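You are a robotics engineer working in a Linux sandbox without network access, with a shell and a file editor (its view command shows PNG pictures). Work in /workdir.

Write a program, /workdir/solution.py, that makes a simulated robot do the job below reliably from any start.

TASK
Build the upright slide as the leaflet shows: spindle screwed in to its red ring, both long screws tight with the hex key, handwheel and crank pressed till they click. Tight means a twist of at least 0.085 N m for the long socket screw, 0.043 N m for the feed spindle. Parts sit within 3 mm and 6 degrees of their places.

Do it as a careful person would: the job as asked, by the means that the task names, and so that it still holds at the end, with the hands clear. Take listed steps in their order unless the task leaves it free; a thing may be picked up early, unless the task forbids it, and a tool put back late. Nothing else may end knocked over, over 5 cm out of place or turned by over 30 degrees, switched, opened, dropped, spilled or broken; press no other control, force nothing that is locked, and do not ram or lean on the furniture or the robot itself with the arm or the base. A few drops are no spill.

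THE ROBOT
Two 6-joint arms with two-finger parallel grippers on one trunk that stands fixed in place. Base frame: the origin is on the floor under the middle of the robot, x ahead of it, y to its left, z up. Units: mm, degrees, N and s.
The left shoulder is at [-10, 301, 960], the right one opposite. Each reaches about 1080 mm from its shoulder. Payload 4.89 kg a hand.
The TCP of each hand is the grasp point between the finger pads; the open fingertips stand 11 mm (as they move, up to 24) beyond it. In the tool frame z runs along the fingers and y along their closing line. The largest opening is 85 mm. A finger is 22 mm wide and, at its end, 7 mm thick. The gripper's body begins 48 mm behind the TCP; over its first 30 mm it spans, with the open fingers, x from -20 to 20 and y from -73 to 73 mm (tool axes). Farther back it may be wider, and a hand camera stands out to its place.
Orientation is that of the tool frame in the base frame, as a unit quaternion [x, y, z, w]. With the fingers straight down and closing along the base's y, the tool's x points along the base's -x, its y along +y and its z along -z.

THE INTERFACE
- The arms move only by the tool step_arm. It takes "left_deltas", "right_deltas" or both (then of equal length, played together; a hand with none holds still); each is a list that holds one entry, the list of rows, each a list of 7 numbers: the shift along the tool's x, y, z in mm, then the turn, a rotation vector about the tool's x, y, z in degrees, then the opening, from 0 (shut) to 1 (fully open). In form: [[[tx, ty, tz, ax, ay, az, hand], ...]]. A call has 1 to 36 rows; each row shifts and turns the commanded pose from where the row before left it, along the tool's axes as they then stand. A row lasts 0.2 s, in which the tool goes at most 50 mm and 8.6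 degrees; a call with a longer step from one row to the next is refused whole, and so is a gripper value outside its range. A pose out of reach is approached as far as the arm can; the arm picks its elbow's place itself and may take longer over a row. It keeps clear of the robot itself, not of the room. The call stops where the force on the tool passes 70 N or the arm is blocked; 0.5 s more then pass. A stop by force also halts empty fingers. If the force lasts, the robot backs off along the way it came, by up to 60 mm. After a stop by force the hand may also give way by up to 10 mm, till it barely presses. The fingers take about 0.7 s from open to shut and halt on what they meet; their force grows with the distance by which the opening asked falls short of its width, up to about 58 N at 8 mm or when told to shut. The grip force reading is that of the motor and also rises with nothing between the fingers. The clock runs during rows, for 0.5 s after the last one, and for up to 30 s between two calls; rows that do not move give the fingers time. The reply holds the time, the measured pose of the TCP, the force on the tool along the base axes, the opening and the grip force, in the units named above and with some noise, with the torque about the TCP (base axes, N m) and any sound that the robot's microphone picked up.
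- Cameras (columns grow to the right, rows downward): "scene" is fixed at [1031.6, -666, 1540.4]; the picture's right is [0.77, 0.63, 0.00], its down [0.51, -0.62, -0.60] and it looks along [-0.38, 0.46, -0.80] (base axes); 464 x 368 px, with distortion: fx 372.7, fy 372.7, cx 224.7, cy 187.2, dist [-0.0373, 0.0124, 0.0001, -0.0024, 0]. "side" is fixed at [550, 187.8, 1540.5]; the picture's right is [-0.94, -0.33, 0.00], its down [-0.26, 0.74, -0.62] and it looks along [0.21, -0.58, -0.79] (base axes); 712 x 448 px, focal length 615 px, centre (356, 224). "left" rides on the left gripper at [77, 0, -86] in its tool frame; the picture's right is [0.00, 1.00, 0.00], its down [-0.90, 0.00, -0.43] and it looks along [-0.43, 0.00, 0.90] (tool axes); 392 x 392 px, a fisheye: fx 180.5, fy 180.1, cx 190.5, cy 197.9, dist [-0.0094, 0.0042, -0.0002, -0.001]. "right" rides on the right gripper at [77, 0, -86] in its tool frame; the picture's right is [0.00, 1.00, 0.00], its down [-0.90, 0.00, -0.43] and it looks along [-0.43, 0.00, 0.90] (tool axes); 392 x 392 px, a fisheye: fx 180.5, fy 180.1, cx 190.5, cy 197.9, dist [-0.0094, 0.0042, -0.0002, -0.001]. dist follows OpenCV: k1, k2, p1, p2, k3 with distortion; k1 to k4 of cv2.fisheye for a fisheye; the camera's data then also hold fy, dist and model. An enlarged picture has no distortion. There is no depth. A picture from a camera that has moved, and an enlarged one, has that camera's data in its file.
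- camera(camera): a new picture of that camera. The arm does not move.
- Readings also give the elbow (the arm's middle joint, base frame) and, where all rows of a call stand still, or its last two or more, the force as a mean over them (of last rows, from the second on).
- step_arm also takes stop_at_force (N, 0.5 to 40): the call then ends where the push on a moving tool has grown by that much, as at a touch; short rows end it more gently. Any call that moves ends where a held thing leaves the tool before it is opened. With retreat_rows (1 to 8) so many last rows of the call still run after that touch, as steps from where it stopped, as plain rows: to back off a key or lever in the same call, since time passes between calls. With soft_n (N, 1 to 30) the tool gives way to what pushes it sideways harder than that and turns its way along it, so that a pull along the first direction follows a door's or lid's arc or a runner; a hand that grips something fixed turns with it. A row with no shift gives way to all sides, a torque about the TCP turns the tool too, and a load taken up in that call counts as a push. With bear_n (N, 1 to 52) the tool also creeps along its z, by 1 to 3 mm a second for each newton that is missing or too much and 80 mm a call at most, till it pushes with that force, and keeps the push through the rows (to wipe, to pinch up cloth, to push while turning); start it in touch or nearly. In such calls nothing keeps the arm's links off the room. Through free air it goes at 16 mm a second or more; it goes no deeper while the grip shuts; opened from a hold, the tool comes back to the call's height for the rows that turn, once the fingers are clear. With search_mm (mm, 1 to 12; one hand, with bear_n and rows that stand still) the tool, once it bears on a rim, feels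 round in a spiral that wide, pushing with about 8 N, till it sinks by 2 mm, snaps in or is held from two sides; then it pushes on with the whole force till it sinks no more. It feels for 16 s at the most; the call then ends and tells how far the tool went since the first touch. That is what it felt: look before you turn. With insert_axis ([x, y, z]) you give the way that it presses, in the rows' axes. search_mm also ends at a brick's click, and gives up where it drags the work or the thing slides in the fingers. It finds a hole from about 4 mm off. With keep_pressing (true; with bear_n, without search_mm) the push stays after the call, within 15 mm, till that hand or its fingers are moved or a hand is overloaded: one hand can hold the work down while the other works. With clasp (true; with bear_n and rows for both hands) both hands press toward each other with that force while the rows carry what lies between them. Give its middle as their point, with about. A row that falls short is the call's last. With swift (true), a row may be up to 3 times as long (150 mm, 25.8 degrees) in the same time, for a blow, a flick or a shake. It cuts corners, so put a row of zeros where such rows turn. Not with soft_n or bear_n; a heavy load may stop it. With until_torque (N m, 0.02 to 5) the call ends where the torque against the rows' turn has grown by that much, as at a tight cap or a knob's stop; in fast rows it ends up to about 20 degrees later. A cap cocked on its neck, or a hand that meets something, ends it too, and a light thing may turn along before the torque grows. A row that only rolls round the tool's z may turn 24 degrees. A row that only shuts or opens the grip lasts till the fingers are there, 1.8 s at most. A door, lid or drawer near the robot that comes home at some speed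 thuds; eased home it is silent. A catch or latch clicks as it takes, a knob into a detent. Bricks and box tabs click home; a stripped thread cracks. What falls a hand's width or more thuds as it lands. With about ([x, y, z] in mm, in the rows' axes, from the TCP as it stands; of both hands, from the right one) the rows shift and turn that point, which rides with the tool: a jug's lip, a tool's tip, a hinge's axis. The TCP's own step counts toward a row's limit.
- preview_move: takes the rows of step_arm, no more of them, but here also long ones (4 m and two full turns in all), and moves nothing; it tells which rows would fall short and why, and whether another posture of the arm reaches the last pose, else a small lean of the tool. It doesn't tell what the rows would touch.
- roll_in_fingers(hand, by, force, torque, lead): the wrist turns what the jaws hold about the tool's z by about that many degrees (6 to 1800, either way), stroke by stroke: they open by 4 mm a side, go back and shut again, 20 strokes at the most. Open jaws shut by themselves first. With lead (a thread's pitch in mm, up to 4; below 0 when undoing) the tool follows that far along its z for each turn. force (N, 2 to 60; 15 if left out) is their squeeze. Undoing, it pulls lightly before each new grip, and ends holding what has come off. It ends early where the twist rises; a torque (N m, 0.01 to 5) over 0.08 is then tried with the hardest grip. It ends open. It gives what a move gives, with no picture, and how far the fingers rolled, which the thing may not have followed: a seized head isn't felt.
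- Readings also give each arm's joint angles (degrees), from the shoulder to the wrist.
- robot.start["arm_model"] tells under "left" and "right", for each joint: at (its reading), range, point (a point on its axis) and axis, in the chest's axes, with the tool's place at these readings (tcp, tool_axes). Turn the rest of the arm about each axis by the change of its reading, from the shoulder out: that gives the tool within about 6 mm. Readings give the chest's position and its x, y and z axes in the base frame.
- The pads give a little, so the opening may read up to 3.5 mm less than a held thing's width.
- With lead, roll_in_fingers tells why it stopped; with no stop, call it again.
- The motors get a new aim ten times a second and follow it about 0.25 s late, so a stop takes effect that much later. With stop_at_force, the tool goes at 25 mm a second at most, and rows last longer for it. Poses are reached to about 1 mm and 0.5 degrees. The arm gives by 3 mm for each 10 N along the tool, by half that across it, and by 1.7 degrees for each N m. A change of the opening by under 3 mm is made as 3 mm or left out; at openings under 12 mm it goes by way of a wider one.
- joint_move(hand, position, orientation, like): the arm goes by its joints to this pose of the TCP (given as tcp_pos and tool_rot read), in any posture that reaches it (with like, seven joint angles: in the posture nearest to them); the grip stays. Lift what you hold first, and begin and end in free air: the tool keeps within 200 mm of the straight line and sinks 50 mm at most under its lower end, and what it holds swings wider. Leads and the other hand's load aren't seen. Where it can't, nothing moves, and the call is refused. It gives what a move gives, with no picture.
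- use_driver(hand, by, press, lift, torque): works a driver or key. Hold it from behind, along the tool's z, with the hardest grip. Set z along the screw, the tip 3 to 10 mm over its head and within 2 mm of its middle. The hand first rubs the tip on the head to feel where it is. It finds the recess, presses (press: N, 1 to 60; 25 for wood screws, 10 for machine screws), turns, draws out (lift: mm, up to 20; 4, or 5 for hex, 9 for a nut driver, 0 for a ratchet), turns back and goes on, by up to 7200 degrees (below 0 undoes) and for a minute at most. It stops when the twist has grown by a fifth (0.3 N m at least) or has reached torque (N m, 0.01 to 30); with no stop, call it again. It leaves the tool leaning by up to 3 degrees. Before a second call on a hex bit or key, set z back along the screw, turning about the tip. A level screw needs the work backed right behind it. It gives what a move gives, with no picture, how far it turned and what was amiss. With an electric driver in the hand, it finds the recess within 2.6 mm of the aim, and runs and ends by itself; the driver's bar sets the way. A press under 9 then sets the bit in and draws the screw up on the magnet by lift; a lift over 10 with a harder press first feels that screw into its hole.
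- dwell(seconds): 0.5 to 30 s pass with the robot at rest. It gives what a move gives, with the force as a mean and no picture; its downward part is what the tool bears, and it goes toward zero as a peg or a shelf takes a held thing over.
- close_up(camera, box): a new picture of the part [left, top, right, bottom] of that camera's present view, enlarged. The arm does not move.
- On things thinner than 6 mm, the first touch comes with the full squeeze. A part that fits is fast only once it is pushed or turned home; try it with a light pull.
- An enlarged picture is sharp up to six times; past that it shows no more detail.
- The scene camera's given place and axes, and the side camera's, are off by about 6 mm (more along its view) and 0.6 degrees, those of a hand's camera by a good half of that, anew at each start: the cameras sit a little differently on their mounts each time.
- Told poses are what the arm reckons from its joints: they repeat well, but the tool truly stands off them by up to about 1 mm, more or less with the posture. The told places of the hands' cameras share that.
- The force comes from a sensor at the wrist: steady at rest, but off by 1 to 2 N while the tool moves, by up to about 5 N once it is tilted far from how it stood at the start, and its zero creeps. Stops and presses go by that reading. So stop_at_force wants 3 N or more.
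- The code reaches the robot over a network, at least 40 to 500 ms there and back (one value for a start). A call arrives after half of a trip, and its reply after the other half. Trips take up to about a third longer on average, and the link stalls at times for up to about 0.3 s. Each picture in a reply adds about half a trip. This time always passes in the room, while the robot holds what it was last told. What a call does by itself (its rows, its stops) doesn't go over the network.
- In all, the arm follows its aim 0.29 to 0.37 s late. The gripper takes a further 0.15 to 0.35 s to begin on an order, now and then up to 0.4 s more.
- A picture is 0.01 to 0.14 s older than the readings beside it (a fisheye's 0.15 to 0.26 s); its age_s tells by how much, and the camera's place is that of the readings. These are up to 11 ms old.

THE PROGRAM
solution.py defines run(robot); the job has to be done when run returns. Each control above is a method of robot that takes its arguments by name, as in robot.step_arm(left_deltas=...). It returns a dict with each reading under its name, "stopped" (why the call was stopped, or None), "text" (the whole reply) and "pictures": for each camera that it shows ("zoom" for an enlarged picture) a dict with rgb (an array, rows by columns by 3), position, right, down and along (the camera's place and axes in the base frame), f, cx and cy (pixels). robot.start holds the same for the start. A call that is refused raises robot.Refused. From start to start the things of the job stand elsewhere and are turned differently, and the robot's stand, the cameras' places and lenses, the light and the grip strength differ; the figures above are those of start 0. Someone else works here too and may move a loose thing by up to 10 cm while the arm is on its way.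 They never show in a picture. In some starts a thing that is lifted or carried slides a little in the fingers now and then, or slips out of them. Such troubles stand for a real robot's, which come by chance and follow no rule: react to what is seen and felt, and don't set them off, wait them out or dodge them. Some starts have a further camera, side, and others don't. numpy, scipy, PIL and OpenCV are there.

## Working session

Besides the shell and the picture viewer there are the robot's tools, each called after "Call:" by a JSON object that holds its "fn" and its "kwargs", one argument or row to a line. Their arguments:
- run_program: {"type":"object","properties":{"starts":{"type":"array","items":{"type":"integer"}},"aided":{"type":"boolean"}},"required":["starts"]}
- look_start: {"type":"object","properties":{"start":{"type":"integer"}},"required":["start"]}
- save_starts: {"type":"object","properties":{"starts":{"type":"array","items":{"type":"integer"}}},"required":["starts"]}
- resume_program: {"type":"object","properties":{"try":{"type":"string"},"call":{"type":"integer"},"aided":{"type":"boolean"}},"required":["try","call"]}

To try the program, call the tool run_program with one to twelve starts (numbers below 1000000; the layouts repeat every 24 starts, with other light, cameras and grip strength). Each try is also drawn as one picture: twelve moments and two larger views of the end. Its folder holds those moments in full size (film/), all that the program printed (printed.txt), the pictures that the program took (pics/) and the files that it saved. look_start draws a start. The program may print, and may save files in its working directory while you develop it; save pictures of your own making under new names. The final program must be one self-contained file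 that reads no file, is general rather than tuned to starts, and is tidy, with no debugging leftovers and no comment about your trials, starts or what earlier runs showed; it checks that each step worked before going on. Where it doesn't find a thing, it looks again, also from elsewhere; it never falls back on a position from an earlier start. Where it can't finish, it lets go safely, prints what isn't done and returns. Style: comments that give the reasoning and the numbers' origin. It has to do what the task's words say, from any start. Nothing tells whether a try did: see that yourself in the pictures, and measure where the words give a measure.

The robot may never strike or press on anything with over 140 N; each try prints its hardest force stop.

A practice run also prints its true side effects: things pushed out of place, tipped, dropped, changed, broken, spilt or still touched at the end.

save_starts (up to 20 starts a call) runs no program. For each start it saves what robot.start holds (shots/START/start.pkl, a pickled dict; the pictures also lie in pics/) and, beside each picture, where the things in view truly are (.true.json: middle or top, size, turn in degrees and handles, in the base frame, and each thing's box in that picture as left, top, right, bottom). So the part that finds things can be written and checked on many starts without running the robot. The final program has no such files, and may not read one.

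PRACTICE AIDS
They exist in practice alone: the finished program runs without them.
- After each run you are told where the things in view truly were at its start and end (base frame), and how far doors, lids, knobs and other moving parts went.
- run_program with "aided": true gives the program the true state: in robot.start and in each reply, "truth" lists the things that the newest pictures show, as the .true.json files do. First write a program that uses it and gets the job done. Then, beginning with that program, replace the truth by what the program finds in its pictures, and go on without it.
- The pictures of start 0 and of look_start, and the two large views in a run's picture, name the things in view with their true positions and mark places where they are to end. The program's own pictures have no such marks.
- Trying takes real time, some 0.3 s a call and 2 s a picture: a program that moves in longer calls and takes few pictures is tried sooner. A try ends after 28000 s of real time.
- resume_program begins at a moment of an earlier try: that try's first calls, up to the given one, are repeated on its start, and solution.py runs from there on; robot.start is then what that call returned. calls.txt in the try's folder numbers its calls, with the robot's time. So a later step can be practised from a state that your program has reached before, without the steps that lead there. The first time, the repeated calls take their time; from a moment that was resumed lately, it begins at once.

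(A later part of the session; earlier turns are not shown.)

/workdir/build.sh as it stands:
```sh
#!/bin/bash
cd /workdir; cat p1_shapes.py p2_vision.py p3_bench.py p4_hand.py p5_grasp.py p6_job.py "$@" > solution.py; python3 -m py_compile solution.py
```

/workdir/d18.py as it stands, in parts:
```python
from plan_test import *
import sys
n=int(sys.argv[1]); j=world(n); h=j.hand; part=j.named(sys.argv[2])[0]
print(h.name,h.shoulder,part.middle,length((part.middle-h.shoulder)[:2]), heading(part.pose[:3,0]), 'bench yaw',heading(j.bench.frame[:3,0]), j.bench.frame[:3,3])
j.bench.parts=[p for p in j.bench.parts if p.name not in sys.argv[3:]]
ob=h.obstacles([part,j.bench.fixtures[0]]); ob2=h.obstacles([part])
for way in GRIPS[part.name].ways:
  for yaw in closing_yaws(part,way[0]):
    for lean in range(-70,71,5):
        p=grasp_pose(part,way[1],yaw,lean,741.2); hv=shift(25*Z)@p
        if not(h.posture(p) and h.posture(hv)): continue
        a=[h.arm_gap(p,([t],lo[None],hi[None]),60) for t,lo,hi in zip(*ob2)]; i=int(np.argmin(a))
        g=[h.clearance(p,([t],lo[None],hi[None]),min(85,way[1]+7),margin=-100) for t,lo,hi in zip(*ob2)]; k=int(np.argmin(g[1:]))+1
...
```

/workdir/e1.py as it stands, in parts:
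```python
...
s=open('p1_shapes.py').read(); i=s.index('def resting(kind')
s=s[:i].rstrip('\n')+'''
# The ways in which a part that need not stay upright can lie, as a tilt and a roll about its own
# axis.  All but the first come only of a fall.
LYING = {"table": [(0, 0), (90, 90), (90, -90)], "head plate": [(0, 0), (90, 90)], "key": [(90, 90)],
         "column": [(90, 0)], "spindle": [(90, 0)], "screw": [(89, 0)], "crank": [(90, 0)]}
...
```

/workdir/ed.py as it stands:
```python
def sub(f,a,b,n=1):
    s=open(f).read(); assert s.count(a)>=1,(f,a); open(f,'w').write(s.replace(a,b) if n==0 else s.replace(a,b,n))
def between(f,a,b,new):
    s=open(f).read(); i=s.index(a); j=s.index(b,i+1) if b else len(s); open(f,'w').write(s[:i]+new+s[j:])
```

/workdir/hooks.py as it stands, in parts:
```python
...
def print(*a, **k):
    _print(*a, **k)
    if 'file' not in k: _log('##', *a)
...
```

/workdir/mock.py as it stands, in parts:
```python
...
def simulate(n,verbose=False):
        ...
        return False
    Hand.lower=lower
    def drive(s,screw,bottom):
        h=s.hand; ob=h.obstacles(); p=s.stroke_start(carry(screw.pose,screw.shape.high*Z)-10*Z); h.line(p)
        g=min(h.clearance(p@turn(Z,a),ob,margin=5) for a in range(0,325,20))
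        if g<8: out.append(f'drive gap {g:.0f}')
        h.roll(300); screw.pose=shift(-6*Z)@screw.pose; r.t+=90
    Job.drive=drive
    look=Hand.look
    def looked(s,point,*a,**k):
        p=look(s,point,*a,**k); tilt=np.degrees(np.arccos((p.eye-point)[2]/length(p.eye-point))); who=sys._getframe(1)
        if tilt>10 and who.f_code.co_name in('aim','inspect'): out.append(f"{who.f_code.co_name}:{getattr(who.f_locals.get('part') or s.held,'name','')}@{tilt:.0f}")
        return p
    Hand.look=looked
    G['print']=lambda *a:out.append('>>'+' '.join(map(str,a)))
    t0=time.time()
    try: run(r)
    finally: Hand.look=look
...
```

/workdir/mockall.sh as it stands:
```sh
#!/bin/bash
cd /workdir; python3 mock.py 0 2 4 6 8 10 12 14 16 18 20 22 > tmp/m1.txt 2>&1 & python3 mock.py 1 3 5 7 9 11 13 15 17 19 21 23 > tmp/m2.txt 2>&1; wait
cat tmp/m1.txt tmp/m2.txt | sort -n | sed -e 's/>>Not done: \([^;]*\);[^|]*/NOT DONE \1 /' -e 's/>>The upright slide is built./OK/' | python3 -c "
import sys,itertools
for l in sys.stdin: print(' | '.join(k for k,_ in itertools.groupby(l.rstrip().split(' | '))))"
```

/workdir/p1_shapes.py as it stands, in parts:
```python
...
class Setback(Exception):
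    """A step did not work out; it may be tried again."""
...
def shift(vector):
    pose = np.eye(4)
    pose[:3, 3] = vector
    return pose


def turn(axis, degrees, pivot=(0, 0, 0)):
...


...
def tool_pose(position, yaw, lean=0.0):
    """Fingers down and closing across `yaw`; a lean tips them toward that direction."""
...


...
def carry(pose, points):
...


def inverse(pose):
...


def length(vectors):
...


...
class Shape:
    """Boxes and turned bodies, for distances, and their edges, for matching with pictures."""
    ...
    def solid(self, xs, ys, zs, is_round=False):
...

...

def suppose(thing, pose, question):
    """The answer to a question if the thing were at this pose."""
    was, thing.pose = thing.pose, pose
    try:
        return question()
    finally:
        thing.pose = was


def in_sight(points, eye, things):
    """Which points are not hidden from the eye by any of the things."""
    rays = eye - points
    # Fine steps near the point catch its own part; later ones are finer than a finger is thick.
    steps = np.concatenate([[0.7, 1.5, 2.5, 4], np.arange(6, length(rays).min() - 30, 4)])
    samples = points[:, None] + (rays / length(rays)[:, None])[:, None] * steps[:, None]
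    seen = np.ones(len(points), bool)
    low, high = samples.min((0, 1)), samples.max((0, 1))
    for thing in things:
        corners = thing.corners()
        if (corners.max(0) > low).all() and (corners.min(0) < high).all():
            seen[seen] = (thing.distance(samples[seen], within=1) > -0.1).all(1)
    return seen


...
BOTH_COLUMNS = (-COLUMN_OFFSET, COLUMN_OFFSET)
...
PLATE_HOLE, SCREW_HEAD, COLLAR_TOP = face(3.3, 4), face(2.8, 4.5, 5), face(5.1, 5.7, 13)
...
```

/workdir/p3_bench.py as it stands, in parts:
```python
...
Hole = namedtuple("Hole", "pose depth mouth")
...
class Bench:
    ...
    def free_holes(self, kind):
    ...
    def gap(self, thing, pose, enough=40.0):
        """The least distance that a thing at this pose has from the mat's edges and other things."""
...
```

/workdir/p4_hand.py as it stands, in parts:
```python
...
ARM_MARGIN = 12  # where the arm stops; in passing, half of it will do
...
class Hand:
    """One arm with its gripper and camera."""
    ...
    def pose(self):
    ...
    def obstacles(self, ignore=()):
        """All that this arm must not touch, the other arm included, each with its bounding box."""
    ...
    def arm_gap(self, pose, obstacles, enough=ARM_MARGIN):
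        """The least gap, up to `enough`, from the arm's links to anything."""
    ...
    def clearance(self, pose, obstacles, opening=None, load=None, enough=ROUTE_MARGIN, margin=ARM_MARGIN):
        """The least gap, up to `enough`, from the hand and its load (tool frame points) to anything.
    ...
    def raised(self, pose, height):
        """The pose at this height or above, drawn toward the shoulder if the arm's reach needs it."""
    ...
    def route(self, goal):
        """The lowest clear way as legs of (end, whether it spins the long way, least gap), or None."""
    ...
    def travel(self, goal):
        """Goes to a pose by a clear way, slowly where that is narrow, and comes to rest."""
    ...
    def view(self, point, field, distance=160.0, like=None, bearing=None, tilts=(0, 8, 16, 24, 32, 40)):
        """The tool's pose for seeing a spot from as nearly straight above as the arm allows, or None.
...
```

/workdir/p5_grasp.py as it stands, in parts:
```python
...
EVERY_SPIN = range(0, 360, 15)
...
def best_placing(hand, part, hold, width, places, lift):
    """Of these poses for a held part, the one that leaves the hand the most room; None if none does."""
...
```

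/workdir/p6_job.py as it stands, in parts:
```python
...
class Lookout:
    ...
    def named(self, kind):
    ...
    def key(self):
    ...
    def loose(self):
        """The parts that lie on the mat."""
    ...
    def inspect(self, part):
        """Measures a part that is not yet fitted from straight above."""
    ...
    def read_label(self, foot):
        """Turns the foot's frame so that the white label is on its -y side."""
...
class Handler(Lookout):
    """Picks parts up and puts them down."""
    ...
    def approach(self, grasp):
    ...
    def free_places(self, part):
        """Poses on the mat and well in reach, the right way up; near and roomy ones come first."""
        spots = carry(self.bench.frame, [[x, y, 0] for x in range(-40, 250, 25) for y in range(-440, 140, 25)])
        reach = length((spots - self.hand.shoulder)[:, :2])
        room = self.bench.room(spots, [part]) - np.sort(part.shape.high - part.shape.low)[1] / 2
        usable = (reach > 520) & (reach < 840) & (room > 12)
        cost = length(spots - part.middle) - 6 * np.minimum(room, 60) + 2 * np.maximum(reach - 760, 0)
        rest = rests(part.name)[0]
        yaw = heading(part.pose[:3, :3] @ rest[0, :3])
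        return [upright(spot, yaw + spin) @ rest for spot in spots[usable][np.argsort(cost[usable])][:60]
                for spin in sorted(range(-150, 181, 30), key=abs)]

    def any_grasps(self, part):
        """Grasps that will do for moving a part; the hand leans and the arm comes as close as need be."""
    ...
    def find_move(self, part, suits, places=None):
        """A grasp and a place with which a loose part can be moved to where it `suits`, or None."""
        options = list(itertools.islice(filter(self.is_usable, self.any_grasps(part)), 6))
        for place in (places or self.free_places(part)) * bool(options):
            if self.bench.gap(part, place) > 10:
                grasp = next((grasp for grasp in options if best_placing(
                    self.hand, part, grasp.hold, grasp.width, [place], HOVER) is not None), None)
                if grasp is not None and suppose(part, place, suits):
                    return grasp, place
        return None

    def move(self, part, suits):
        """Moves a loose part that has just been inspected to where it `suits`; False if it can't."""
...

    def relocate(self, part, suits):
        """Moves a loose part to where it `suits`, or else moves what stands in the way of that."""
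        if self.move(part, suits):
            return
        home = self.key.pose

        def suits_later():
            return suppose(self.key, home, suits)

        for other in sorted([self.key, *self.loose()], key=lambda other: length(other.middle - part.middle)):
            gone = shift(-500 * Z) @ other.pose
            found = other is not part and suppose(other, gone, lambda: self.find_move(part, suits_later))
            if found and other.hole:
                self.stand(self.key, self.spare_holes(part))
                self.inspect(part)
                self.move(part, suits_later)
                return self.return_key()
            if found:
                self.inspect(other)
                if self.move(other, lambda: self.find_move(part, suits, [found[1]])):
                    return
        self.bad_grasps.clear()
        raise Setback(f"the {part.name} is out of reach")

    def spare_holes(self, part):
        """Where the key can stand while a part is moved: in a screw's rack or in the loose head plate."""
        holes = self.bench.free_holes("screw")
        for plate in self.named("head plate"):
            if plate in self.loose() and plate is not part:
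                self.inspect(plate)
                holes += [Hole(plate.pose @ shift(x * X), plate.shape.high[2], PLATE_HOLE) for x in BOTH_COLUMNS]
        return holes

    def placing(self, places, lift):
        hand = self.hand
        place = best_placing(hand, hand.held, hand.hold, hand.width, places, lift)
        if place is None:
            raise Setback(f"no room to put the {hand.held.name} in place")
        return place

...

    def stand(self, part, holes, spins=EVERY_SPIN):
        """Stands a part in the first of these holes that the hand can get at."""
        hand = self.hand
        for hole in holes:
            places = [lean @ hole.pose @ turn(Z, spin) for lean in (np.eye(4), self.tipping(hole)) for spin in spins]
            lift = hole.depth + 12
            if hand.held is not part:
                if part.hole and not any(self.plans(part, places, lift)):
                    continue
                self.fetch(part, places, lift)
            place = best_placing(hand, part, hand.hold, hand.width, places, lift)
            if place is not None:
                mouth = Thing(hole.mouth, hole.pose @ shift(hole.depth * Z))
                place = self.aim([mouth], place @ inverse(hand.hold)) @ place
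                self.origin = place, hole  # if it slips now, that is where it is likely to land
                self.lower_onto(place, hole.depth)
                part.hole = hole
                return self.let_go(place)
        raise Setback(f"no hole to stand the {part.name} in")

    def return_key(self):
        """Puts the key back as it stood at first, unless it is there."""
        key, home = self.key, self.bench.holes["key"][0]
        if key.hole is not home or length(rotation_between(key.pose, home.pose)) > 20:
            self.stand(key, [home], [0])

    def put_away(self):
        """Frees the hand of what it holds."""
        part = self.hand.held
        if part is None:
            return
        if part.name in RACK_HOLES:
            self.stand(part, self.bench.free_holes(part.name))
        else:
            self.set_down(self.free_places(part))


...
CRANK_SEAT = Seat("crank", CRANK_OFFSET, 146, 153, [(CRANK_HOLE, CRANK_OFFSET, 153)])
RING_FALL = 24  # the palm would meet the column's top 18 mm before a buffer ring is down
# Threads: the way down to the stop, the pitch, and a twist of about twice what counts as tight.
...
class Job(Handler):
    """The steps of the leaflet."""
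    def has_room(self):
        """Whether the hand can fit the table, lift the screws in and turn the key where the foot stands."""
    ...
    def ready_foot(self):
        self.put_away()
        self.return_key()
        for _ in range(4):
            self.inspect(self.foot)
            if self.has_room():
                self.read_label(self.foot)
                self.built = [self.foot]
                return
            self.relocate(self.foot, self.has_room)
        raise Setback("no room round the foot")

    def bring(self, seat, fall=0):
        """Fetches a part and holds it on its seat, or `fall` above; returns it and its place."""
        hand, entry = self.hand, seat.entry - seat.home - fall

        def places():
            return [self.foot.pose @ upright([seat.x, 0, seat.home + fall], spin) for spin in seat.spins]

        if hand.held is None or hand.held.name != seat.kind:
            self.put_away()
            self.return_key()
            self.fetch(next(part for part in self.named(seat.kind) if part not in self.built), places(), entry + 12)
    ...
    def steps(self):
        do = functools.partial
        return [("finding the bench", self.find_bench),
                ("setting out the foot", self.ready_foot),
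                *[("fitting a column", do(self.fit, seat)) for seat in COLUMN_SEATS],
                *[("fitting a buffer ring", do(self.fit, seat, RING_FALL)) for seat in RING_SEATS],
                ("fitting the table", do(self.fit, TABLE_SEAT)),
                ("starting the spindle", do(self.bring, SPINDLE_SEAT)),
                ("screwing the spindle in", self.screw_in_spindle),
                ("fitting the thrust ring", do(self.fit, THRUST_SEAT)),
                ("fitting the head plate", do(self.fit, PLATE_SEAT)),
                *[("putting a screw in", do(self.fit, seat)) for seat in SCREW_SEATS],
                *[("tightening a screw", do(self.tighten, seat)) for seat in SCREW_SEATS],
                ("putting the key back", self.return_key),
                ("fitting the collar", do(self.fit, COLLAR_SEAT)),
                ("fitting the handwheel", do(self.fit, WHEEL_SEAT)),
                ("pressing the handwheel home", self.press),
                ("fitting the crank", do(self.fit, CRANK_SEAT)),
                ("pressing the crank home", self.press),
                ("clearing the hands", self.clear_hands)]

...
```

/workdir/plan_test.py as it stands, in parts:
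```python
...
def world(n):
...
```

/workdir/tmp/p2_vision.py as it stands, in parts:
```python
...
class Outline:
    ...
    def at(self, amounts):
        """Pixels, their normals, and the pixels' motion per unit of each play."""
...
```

```bash
cd /workdir && cat tmp/m1.txt tmp/m2.txt | cut -c1-300; ps aux | grep mock | head
```

```text
0 | >>The upright slide is built. | 406 calls 80 pics 1054s cpu 20
2 | move crank 15 | >>The upright slide is built. | 424 calls 82 pics 1118s cpu 18
4 | move buffer ring 25 | >>The upright slide is built. | 427 calls 82 pics 1113s cpu 18
6 | move collar 25 | >>The upright slide is built. | 431 calls 82 pics 1149s cpu 34
8 | move buffer ring 35 | move table 35 | >>The upright slide is built. | 440 calls 84 pics 1175s cpu 22
10 | move crank 0 | >>The upright slide is built. | 418 calls 82 pics 1065s cpu 19
12 | move foot 0 | move buffer ring 25 | move thrust ring 25 | move head plate 15 | move crank 0 | >>The upright slide is built. | 535 calls 98 pics 1327s cpu 27
14 | >>The upright slide is built. | 402 calls 80 pics 1044s cpu 16
16 | move crank 0 | >>The upright slide is built. | 424 calls 82 pics 1076s cpu 16
18 | move table 45 | move head plate 35 | >>  setback: the crank is out of reach | >>  setback: the crank is out of reach | >>  setback: the crank is out of reach | >>  setback: the crank is out of reach | >>  setback: the crank is out of reach | >>  setback: the crank is out of reach | >>Not done: 
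20 | >>The upright slide is built. | 402 calls 80 pics 1041s cpu 17
22 | move crank 0 | >>The upright slide is built. | 420 calls 82 pics 1076s cpu 16
1 | move table 15 | >>The upright slide is built. | 420 calls 82 pics 1100s cpu 19
3 | move head plate 25 | move crank 15 | >>The upright slide is built. | 482 calls 91 pics 1228s cpu 20
5 | move crank 0 | >>The upright slide is built. | 422 calls 82 pics 1080s cpu 18
7 | move foot 0 | >>The upright slide is built. | 424 calls 82 pics 1096s cpu 17
9 | move table 0 | move foot 0 | move crank 25 | >>The upright slide is built. | 464 calls 87 pics 1148s cpu 41
11 | move foot 0 | move buffer ring 25 | move head plate 15 | move collar 25 | >>The upright slide is built. | 484 calls 88 pics 1246s cpu 46
13 | >>The upright slide is built. | 405 calls 80 pics 1050s cpu 17
15 | move foot 0 | move thrust ring 15 | move head plate 15 | move crank 55 | >>The upright slide is built. | 531 calls 96 pics 1346s cpu 33
17 | move foot 0 | move crank 15 | >>The upright slide is built. | 446 calls 84 pics 1121s cpu 18
19 | move head plate 35 | move crank 25 | >>The upright slide is built. | 432 calls 84 pics 1117s cpu 20
agent     6378  0.0  0.1   5260  4220 ?        S    00:50   0:00 /bin/bash ./mockall.sh
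agent     6403  0.0  0.0   4320  2576 ?        S    01:00   0:00 grep mock
```

```bash
cd /workdir && kill -- -$(cat /tmp/bash_jobs.1000/98642bb7911f/pid); cat > d21.py <<'E'
from plan_test import *
j=world(21); h=j.hand; t0=time.time()
foot=j.foot; print(j.has_room(),time.time()-t0)
opts=list(itertools.islice(filter(j.is_usable,j.any_grasps(foot)),6)); print([(g.pose[:3,2].round(2)) for g in opts],time.time()-t0)
pl=j.free_places(foot); ok=[p for p in pl if j.bench.gap(foot,p)>10]; print(len(pl),len(ok),time.time()-t0)
seen={}
for p in ok:
    a=any(best_placing(h,foot,g.hold,g.width,[p],25) is not None for g in opts); b=suppose(foot,p,j.has_room)
    seen.setdefault(tuple(carry(inverse(j.bench.frame),p[:3,3])[:2].round()),[]).append(int(a)+2*int(b))
print(seen,time.time()-t0)
E
timeout 300 python3 d21.py; python3 d18.py 18 crank column screw; python3 d18.py 18 crank column screw key spindle
```

```text
False 0.001650094985961914
[] 3.907345771789551
636 444 4.332725286483765
{(np.float64(60.0), np.float64(-390.0)): [0, 0, 0, 0, 0, 0, 0, 0, 0, 0, 0, 0], (np.float64(60.0), np.float64(-365.0)): [0, 0, 0, 0, 0, 0, 0, 0, 0, 0, 0, 0], (np.float64(60.0), np.float64(-415.0)): [0, 0, 0, 0, 0, 0, 0, 0, 0, 0, 0, 0], (np.float64(85.0), np.float64(-390.0)): [0, 0, 0, 0, 0, 0, 0, 0, 0, 0, 0, 0], (np.float64(85.0), np.float64(-365.0)): [0, 0, 0, 0, 0, 0, 0, 0, 0, 0, 0, 0], (np.float64(35.0), np.float64(-390.0)): [0, 0, 0, 0, 0, 0, 0, 0, 0, 0, 0, 0], (np.float64(35.0), np.float64(-365.0)): [0, 0, 0, 0, 0, 0, 0, 0, 0, 0, 0, 0], (np.float64(35.0), np.float64(-415.0)): [0, 0, 0, 0, 0, 0, 0, 0, 0, 0, 0, 0], (np.float64(60.0), np.float64(-440.0)): [0, 0, 0, 0, 0, 0, 0, 0, 0, 0, 0, 0], (np.float64(85.0), np.float64(-415.0)): [0, 0, 0, 0, 0, 0, 0, 0, 0, 0, 0, 0], (np.float64(35.0), np.float64(-440.0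)): [0, 0, 0, 0, 0, 0, 0, 0, 0, 0, 0, 0], (np.float64(10.0), np.float64(-390.0)): [0, 0, 0, 0, 0, 0, 0, 0, 0, 0, 0, 0], (np.float64(10.0), np.float64(-365.0)): [0, 0, 0, 0, 0, 0, 0, 0, 0, 0, 0, 0], (np.float64(10.0), np.float64(-415.0)): [0, 0, 0, 0, 0, 0, 0, 0, 0, 0, 0, 0], (np.float64(110.0), np.float64(-390.0)): [0, 0, 0, 0, 0, 0, 0, 0, 0, 0, 0, 0], (np.float64(110.0), np.float64(-365.0)): [0, 0, 0, 0, 0, 0, 0, 0, 0, 0, 0, 0], (np.float64(85.0), np.float64(-440.0)): [0, 0, 0, 0, 0, 0, 0, 0, 0, 0, 0, 0], (np.float64(10.0), np.float64(-340.0)): [0, 0, 0, 0, 0, 0, 0, 0, 0, 0, 0, 0], (np.float64(10.0), np.float64(-440.0)): [0, 0, 0, 0, 0, 0, 0, 0, 0, 0, 0, 0], (np.float64(110.0), np.float64(-415.0)): [0, 0, 0, 0, 0, 0, 0, 0, 0, 0, 0, 0], (np.float64(110.0), np.float64(-440.0)): [0, 0, 0, 0, 0, 0, 0, 0, 0, 0, 0, 0], (np.float64(35.0), np.float64(-340.0)): [0, 0, 0, 0, 0, 0, 0, 0, 0, 0, 0, 0], (np.float64(135.0), np.float64(-365.0)): [0, 0, 0, 0, 0, 0, 0, 0, 0, 0, 0, 0], (np.float64(135.0), np.float64(-390.0)): [0, 0, 0, 0, 0, 0, 0, 0, 0, 0, 0, 0], (np.float64(60.0), np.float64(-340.0)): [0, 0, 0, 0, 0, 0, 0, 0], (np.float64(85.0), np.float64(-340.0)): [2, 2, 0, 0, 0, 0, 2, 2], (np.float64(135.0), np.float64(-415.0)): [0, 0, 0, 0, 0, 0, 0, 0, 0, 0, 0, 0], (np.float64(135.0), np.float64(-440.0)): [0, 0, 0, 0, 0, 0, 0, 0, 0, 0, 0, 0], (np.float64(10.0), np.float64(-315.0)): [2, 2, 0, 0, 0, 0, 0, 0, 0, 0, 2, 2], (np.float64(110.0), np.float64(-340.0)): [2, 2, 2, 2, 0, 0, 0, 0, 2, 2, 2, 2], (np.float64(135.0), np.float64(-340.0)): [2, 2, 2, 2, 2, 2, 2, 2, 2, 2, 2, 2], (np.float64(-15.0), np.float64(-390.0)): [0, 0, 0, 0], (np.float64(-15.0), np.float64(-365.0)): [0, 0, 0, 0], (np.float64(-15.0), np.float64(-415.0)): [0, 0, 0, 0], (np.float64(-15.0), np.float64(-340.0)): [0, 0,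 0, 0], (np.float64(-15.0), np.float64(-440.0)): [0, 0, 0, 0], (np.float64(-15.0), np.float64(-315.0)): [0, 0, 0, 0], (np.float64(-15.0), np.float64(-290.0)): [2, 2, 2, 2], (np.float64(35.0), np.float64(-315.0)): [2, 2, 2, 2, 2, 2], (np.float64(-15.0), np.float64(-265.0)): [2, 2, 2, 2], (np.float64(10.0), np.float64(-290.0)): [2, 2, 2, 2, 2, 2], (np.float64(-15.0), np.float64(-240.0)): [2, 2, 2, 2], (np.float64(60.0), np.float64(-315.0)): [2, 2], (np.float64(85.0), np.float64(-315.0)): [2, 2], (np.float64(-15.0), np.float64(-215.0)): [2, 2, 2, 2], (np.float64(160.0), np.float64(-315.0)): [0, 0, 0, 2, 2, 2, 2, 2, 2, 0, 0, 0], (np.float64(10.0), np.float64(-265.0)): [2, 2, 2, 2], (np.float64(135.0), np.float64(-315.0)): [2, 2, 2, 2], (np.float64(110.0), np.float64(-315.0)): [2, 2], (np.float64(10.0), np.float64(-240.0)): [2, 2]} 6.278897047042847
right [  60. -420.  960.] [1027. -126.  746.] 1010.8008755437443 56.00000000000001 bench yaw 0.0 [785. -90. 740.]
13 56 35 arm 60 0 hover arm 60 hand 14 1 bench 1.4
13 56 40 arm 60 0 hover arm 60 hand 14 1 bench 1.4
13 56 45 arm 60 0 hover arm 60 hand 9.3 foot bench 1.4
13 56 50 arm 53.3 foot hover arm 60 hand 1.8 foot bench 1.4
13 56 55 arm 32.1 foot hover arm 54.5 hand -3.1 foot bench -7.8
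13 56 60 arm 11.5 foot hover arm 31.2 hand -0.1 foot bench -19.7
13 56 65 arm -11.1 0 hover arm 8.3 hand -0.2 foot bench -19.9
13 56 70 arm -40.4 0 hover arm -15.4 hand -2.9 foot bench -19.3
13 -124 -70 arm -40.4 0 hover arm -15.4 hand 3.4 foot bench -2.8
13 -124 -65 arm -11.1 0 hover arm 8.3 hand 4.0 foot bench 1.3
13 -124 -60 arm 11.5 foot hover arm 31.2 hand 13.7 foot bench 1.3
13 -124 -55 arm 32.1 foot hover arm 54.5 hand 14 1 bench 1.4
13 -124 -50 arm 53.3 foot hover arm 60 hand 14 1 bench 1.4
13 -124 -45 arm 60 0 hover arm 60 hand 14 1 bench 1.4
13 -124 -40 arm 60 0 hover arm 60 hand 14 1 bench 1.4
13 -124 -35 arm 60 0 hover arm 60 hand 14 1 bench 1.4
right [  60. -420.  960.] [1027. -126.  746.] 1010.8008755437443 56.00000000000001 bench yaw 0.0 [785. -90. 740.]
13 56 35 arm 60 0 hover arm 60 hand 14 1 bench 1.4
13 56 40 arm 60 0 hover arm 60 hand 14 1 bench 1.4
13 56 45 arm 60 0 hover arm 60 hand 9.3 foot bench 1.4
13 56 50 arm 53.3 foot hover arm 60 hand 1.8 foot bench 1.4
13 56 55 arm 32.1 foot hover arm 54.5 hand -3.1 foot bench -7.8
13 56 60 arm 11.5 foot hover arm 31.2 hand -0.1 foot bench -19.7
13 56 65 arm -11.1 0 hover arm 8.3 hand -0.2 foot bench -19.9
13 56 70 arm -40.4 0 hover arm -15.4 hand -2.9 foot bench -19.3
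13 -124 -70 arm -40.4 0 hover arm -15.4 hand 3.4 foot bench -2.8
13 -124 -65 arm -11.1 0 hover arm 8.3 hand 4.0 foot bench 1.3
13 -124 -60 arm 11.5 foot hover arm 31.2 hand 13.7 foot bench 1.3
13 -124 -55 arm 32.1 foot hover arm 54.5 hand 14 1 bench 1.4
13 -124 -50 arm 53.3 foot hover arm 60 hand 14 1 bench 1.4
13 -124 -45 arm 60 0 hover arm 60 hand 14 1 bench 1.4
13 -124 -40 arm 60 0 hover arm 60 hand 14 1 bench 1.4
13 -124 -35 arm 60 0 hover arm 60 hand 14 1 bench 1.4
```

```bash
cd /workdir && cat > d21.py <<'E'
from plan_test import *
np.set_printoptions(precision=1)
j=world(21); h=j.hand; t0=time.time()
foot=j.foot; h.look=lambda *a,**k:None
h.travel(h.view(foot.middle,160,230)); ob=h.obstacles(); print(h.pose[:3,3],h.pose[:3,2],h.arm_gap(h.pose,ob,50))
for g in j.any_grasps(foot):
    a=j.approach(g); print(g.pose[:3,3],g.pose[:3,2],a[:3,3],round(h.arm_gap(g.pose,ob,50),1),round(h.arm_gap(a,ob,50),1),h.clearance(a,ob,margin=0),[round(h.arm_gap(h.raised(a,z),ob,50),1) for z in (820,850,880)],h.route(a) is not None)
E
timeout 300 python3 d21.py
```

```text
[ 857.7 -551.5  874.5] [-0.3 -0.2 -0.9] 50
[ 824.  -578.9  757.1] [-0.3  0.  -1. ] [ 824.  -578.9  797.1] 6.1 6.7 14 [np.float64(7.2), np.float64(7.2), np.float64(6.8)] True
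[ 824.  -578.9  759.1] [-0.3  0.  -1. ] [ 824.  -578.9  799.1] 6.1 6.8 14 [np.float64(7.2), np.float64(7.2), np.float64(6.8)] True
[ 824.  -578.9  757.1] [-0.3  0.  -1. ] [ 824.  -578.9  797.1] 6.1 6.7 14 [np.float64(7.2), np.float64(7.2), np.float64(6.8)] True
[ 824.  -578.9  759.1] [-0.3  0.  -1. ] [ 824.  -578.9  799.1] 6.1 6.8 14 [np.float64(7.2), np.float64(7.2), np.float64(6.8)] True
[ 823.7 -578.8  758.2] [-0.4  0.1 -0.9] [ 823.7 -578.8  798.2] 11.2 11.3 14 [np.float64(11.3), np.float64(11.4), np.float64(11.4)] True
[ 823.7 -578.8  760.2] [-0.4  0.1 -0.9] [ 823.7 -578.8  800.2] 11.2 11.3 14 [np.float64(11.3), np.float64(11.4), np.float64(11.4)] True
```

```bash
cd /workdir && cat > e3.py <<'E'
from ed import *
between('p1_shapes.py','def suppose(','def in_sight(','''def suppose(thing, question, **changes):
    """The answer to a question if the thing had another pose or shape."""
    was = {name: getattr(thing, name) for name in changes}
    vars(thing).update(changes)
    try:
        return question()
    finally:
        vars(thing).update(was)


''')
f='p6_job.py'
sub(f,'suppose(part, place, suits)','suppose(part, suits, pose=place)')
sub(f,'suppose(self.key, home, suits)','suppose(self.key, suits, pose=home)')
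sub(f,'suppose(other, gone, lambda: self.find_move(part, suits_later))','suppose(other, lambda: self.find_move(part, suits_later), pose=gone)')
between(f,'''        spots = carry(self.bench.frame, [[x, y, 0] for x in range(-40''','''        cost = length(spots - part.middle)''','''        hand, bench = self.hand, self.bench
        spots = carry(bench.frame, [[x, y, 0] for x in range(-40, 250, 25) for y in range(-440, 140, 25)])
        reach = length((spots - hand.shoulder)[:, :2])
        room = bench.room(spots, [part]) - np.sort(part.shape.high - part.shape.low)[1] / 2
        fixed = hand.obstacles(ignore=bench.parts)
        arm_room = [hand.arm_gap(tool_pose(spot + 30 * Z, 0), fixed, 30) for spot in spots]
        usable = (reach > 520) & (reach < 840) & (room > 12) & (np.array(arm_room) > ARM_MARGIN + 8)
''')
sub(f,'''                self.read_label(self.foot)
                self.built = [self.foot]
                return
            self.relocate(self.foot, self.has_room)
        raise Setback("no room round the foot")
''','''                self.read_label(self.foot)
                self.built = [self.foot]
                return
            self.relocate(self.foot, self.has_room)
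        raise Setback("no room round the foot")

    def lay_out(self):
        """Brings round the parts that the arm could not get at past the finished slide."""
        def is_open(part):
            return suppose(self.foot, lambda: any(self.any_grasps(part)), shape=FINISHED_SLIDE)

        self.put_away()
        for part in itertools.filterfalse(is_open, self.loose()):
            self.inspect(part)
            self.move(part, functools.partial(is_open, part))
''')
sub(f,'''                ("setting out the foot", self.ready_foot),
''','''                ("setting out the foot", self.ready_foot),
                ("laying the parts out", self.lay_out),
''')
sub(f,'''RING_FALL = 24''','''FINISHED_SLIDE = Shape().solid((-58, 58), (-38, 38), (0, 22)).solid((-44, 44), (-32, 32), (0, 160))
RING_FALL = 24''')
E
python3 e3.py && ./build.sh && (timeout 500 python3 mock.py 18 > tmp/a.txt 2>&1 & timeout 500 python3 mock.py 21; wait; cat tmp/a.txt) | cut -c1-500
```

```text
21 | move foot 15 | >>  setback: no way to take hold of the collar | >>  setback: no way to take hold of the collar | >>  setback: no way to take hold of the collar | >>  setback: no way to take hold of the collar | >>  setback: no way to take hold of the collar | >>  setback: no way to take hold of the collar | >>Not done: fitting the collar; fitting the handwheel; pressing the handwheel home; fitting the crank; pressing the crank home; clearing the hands | 1495 calls 263 pics 2846s cpu 420
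18 | move crank 35 | move table 45 | move head plate 35 | >>The upright slide is built. | 470 calls 87 pics 1235s cpu 22
```

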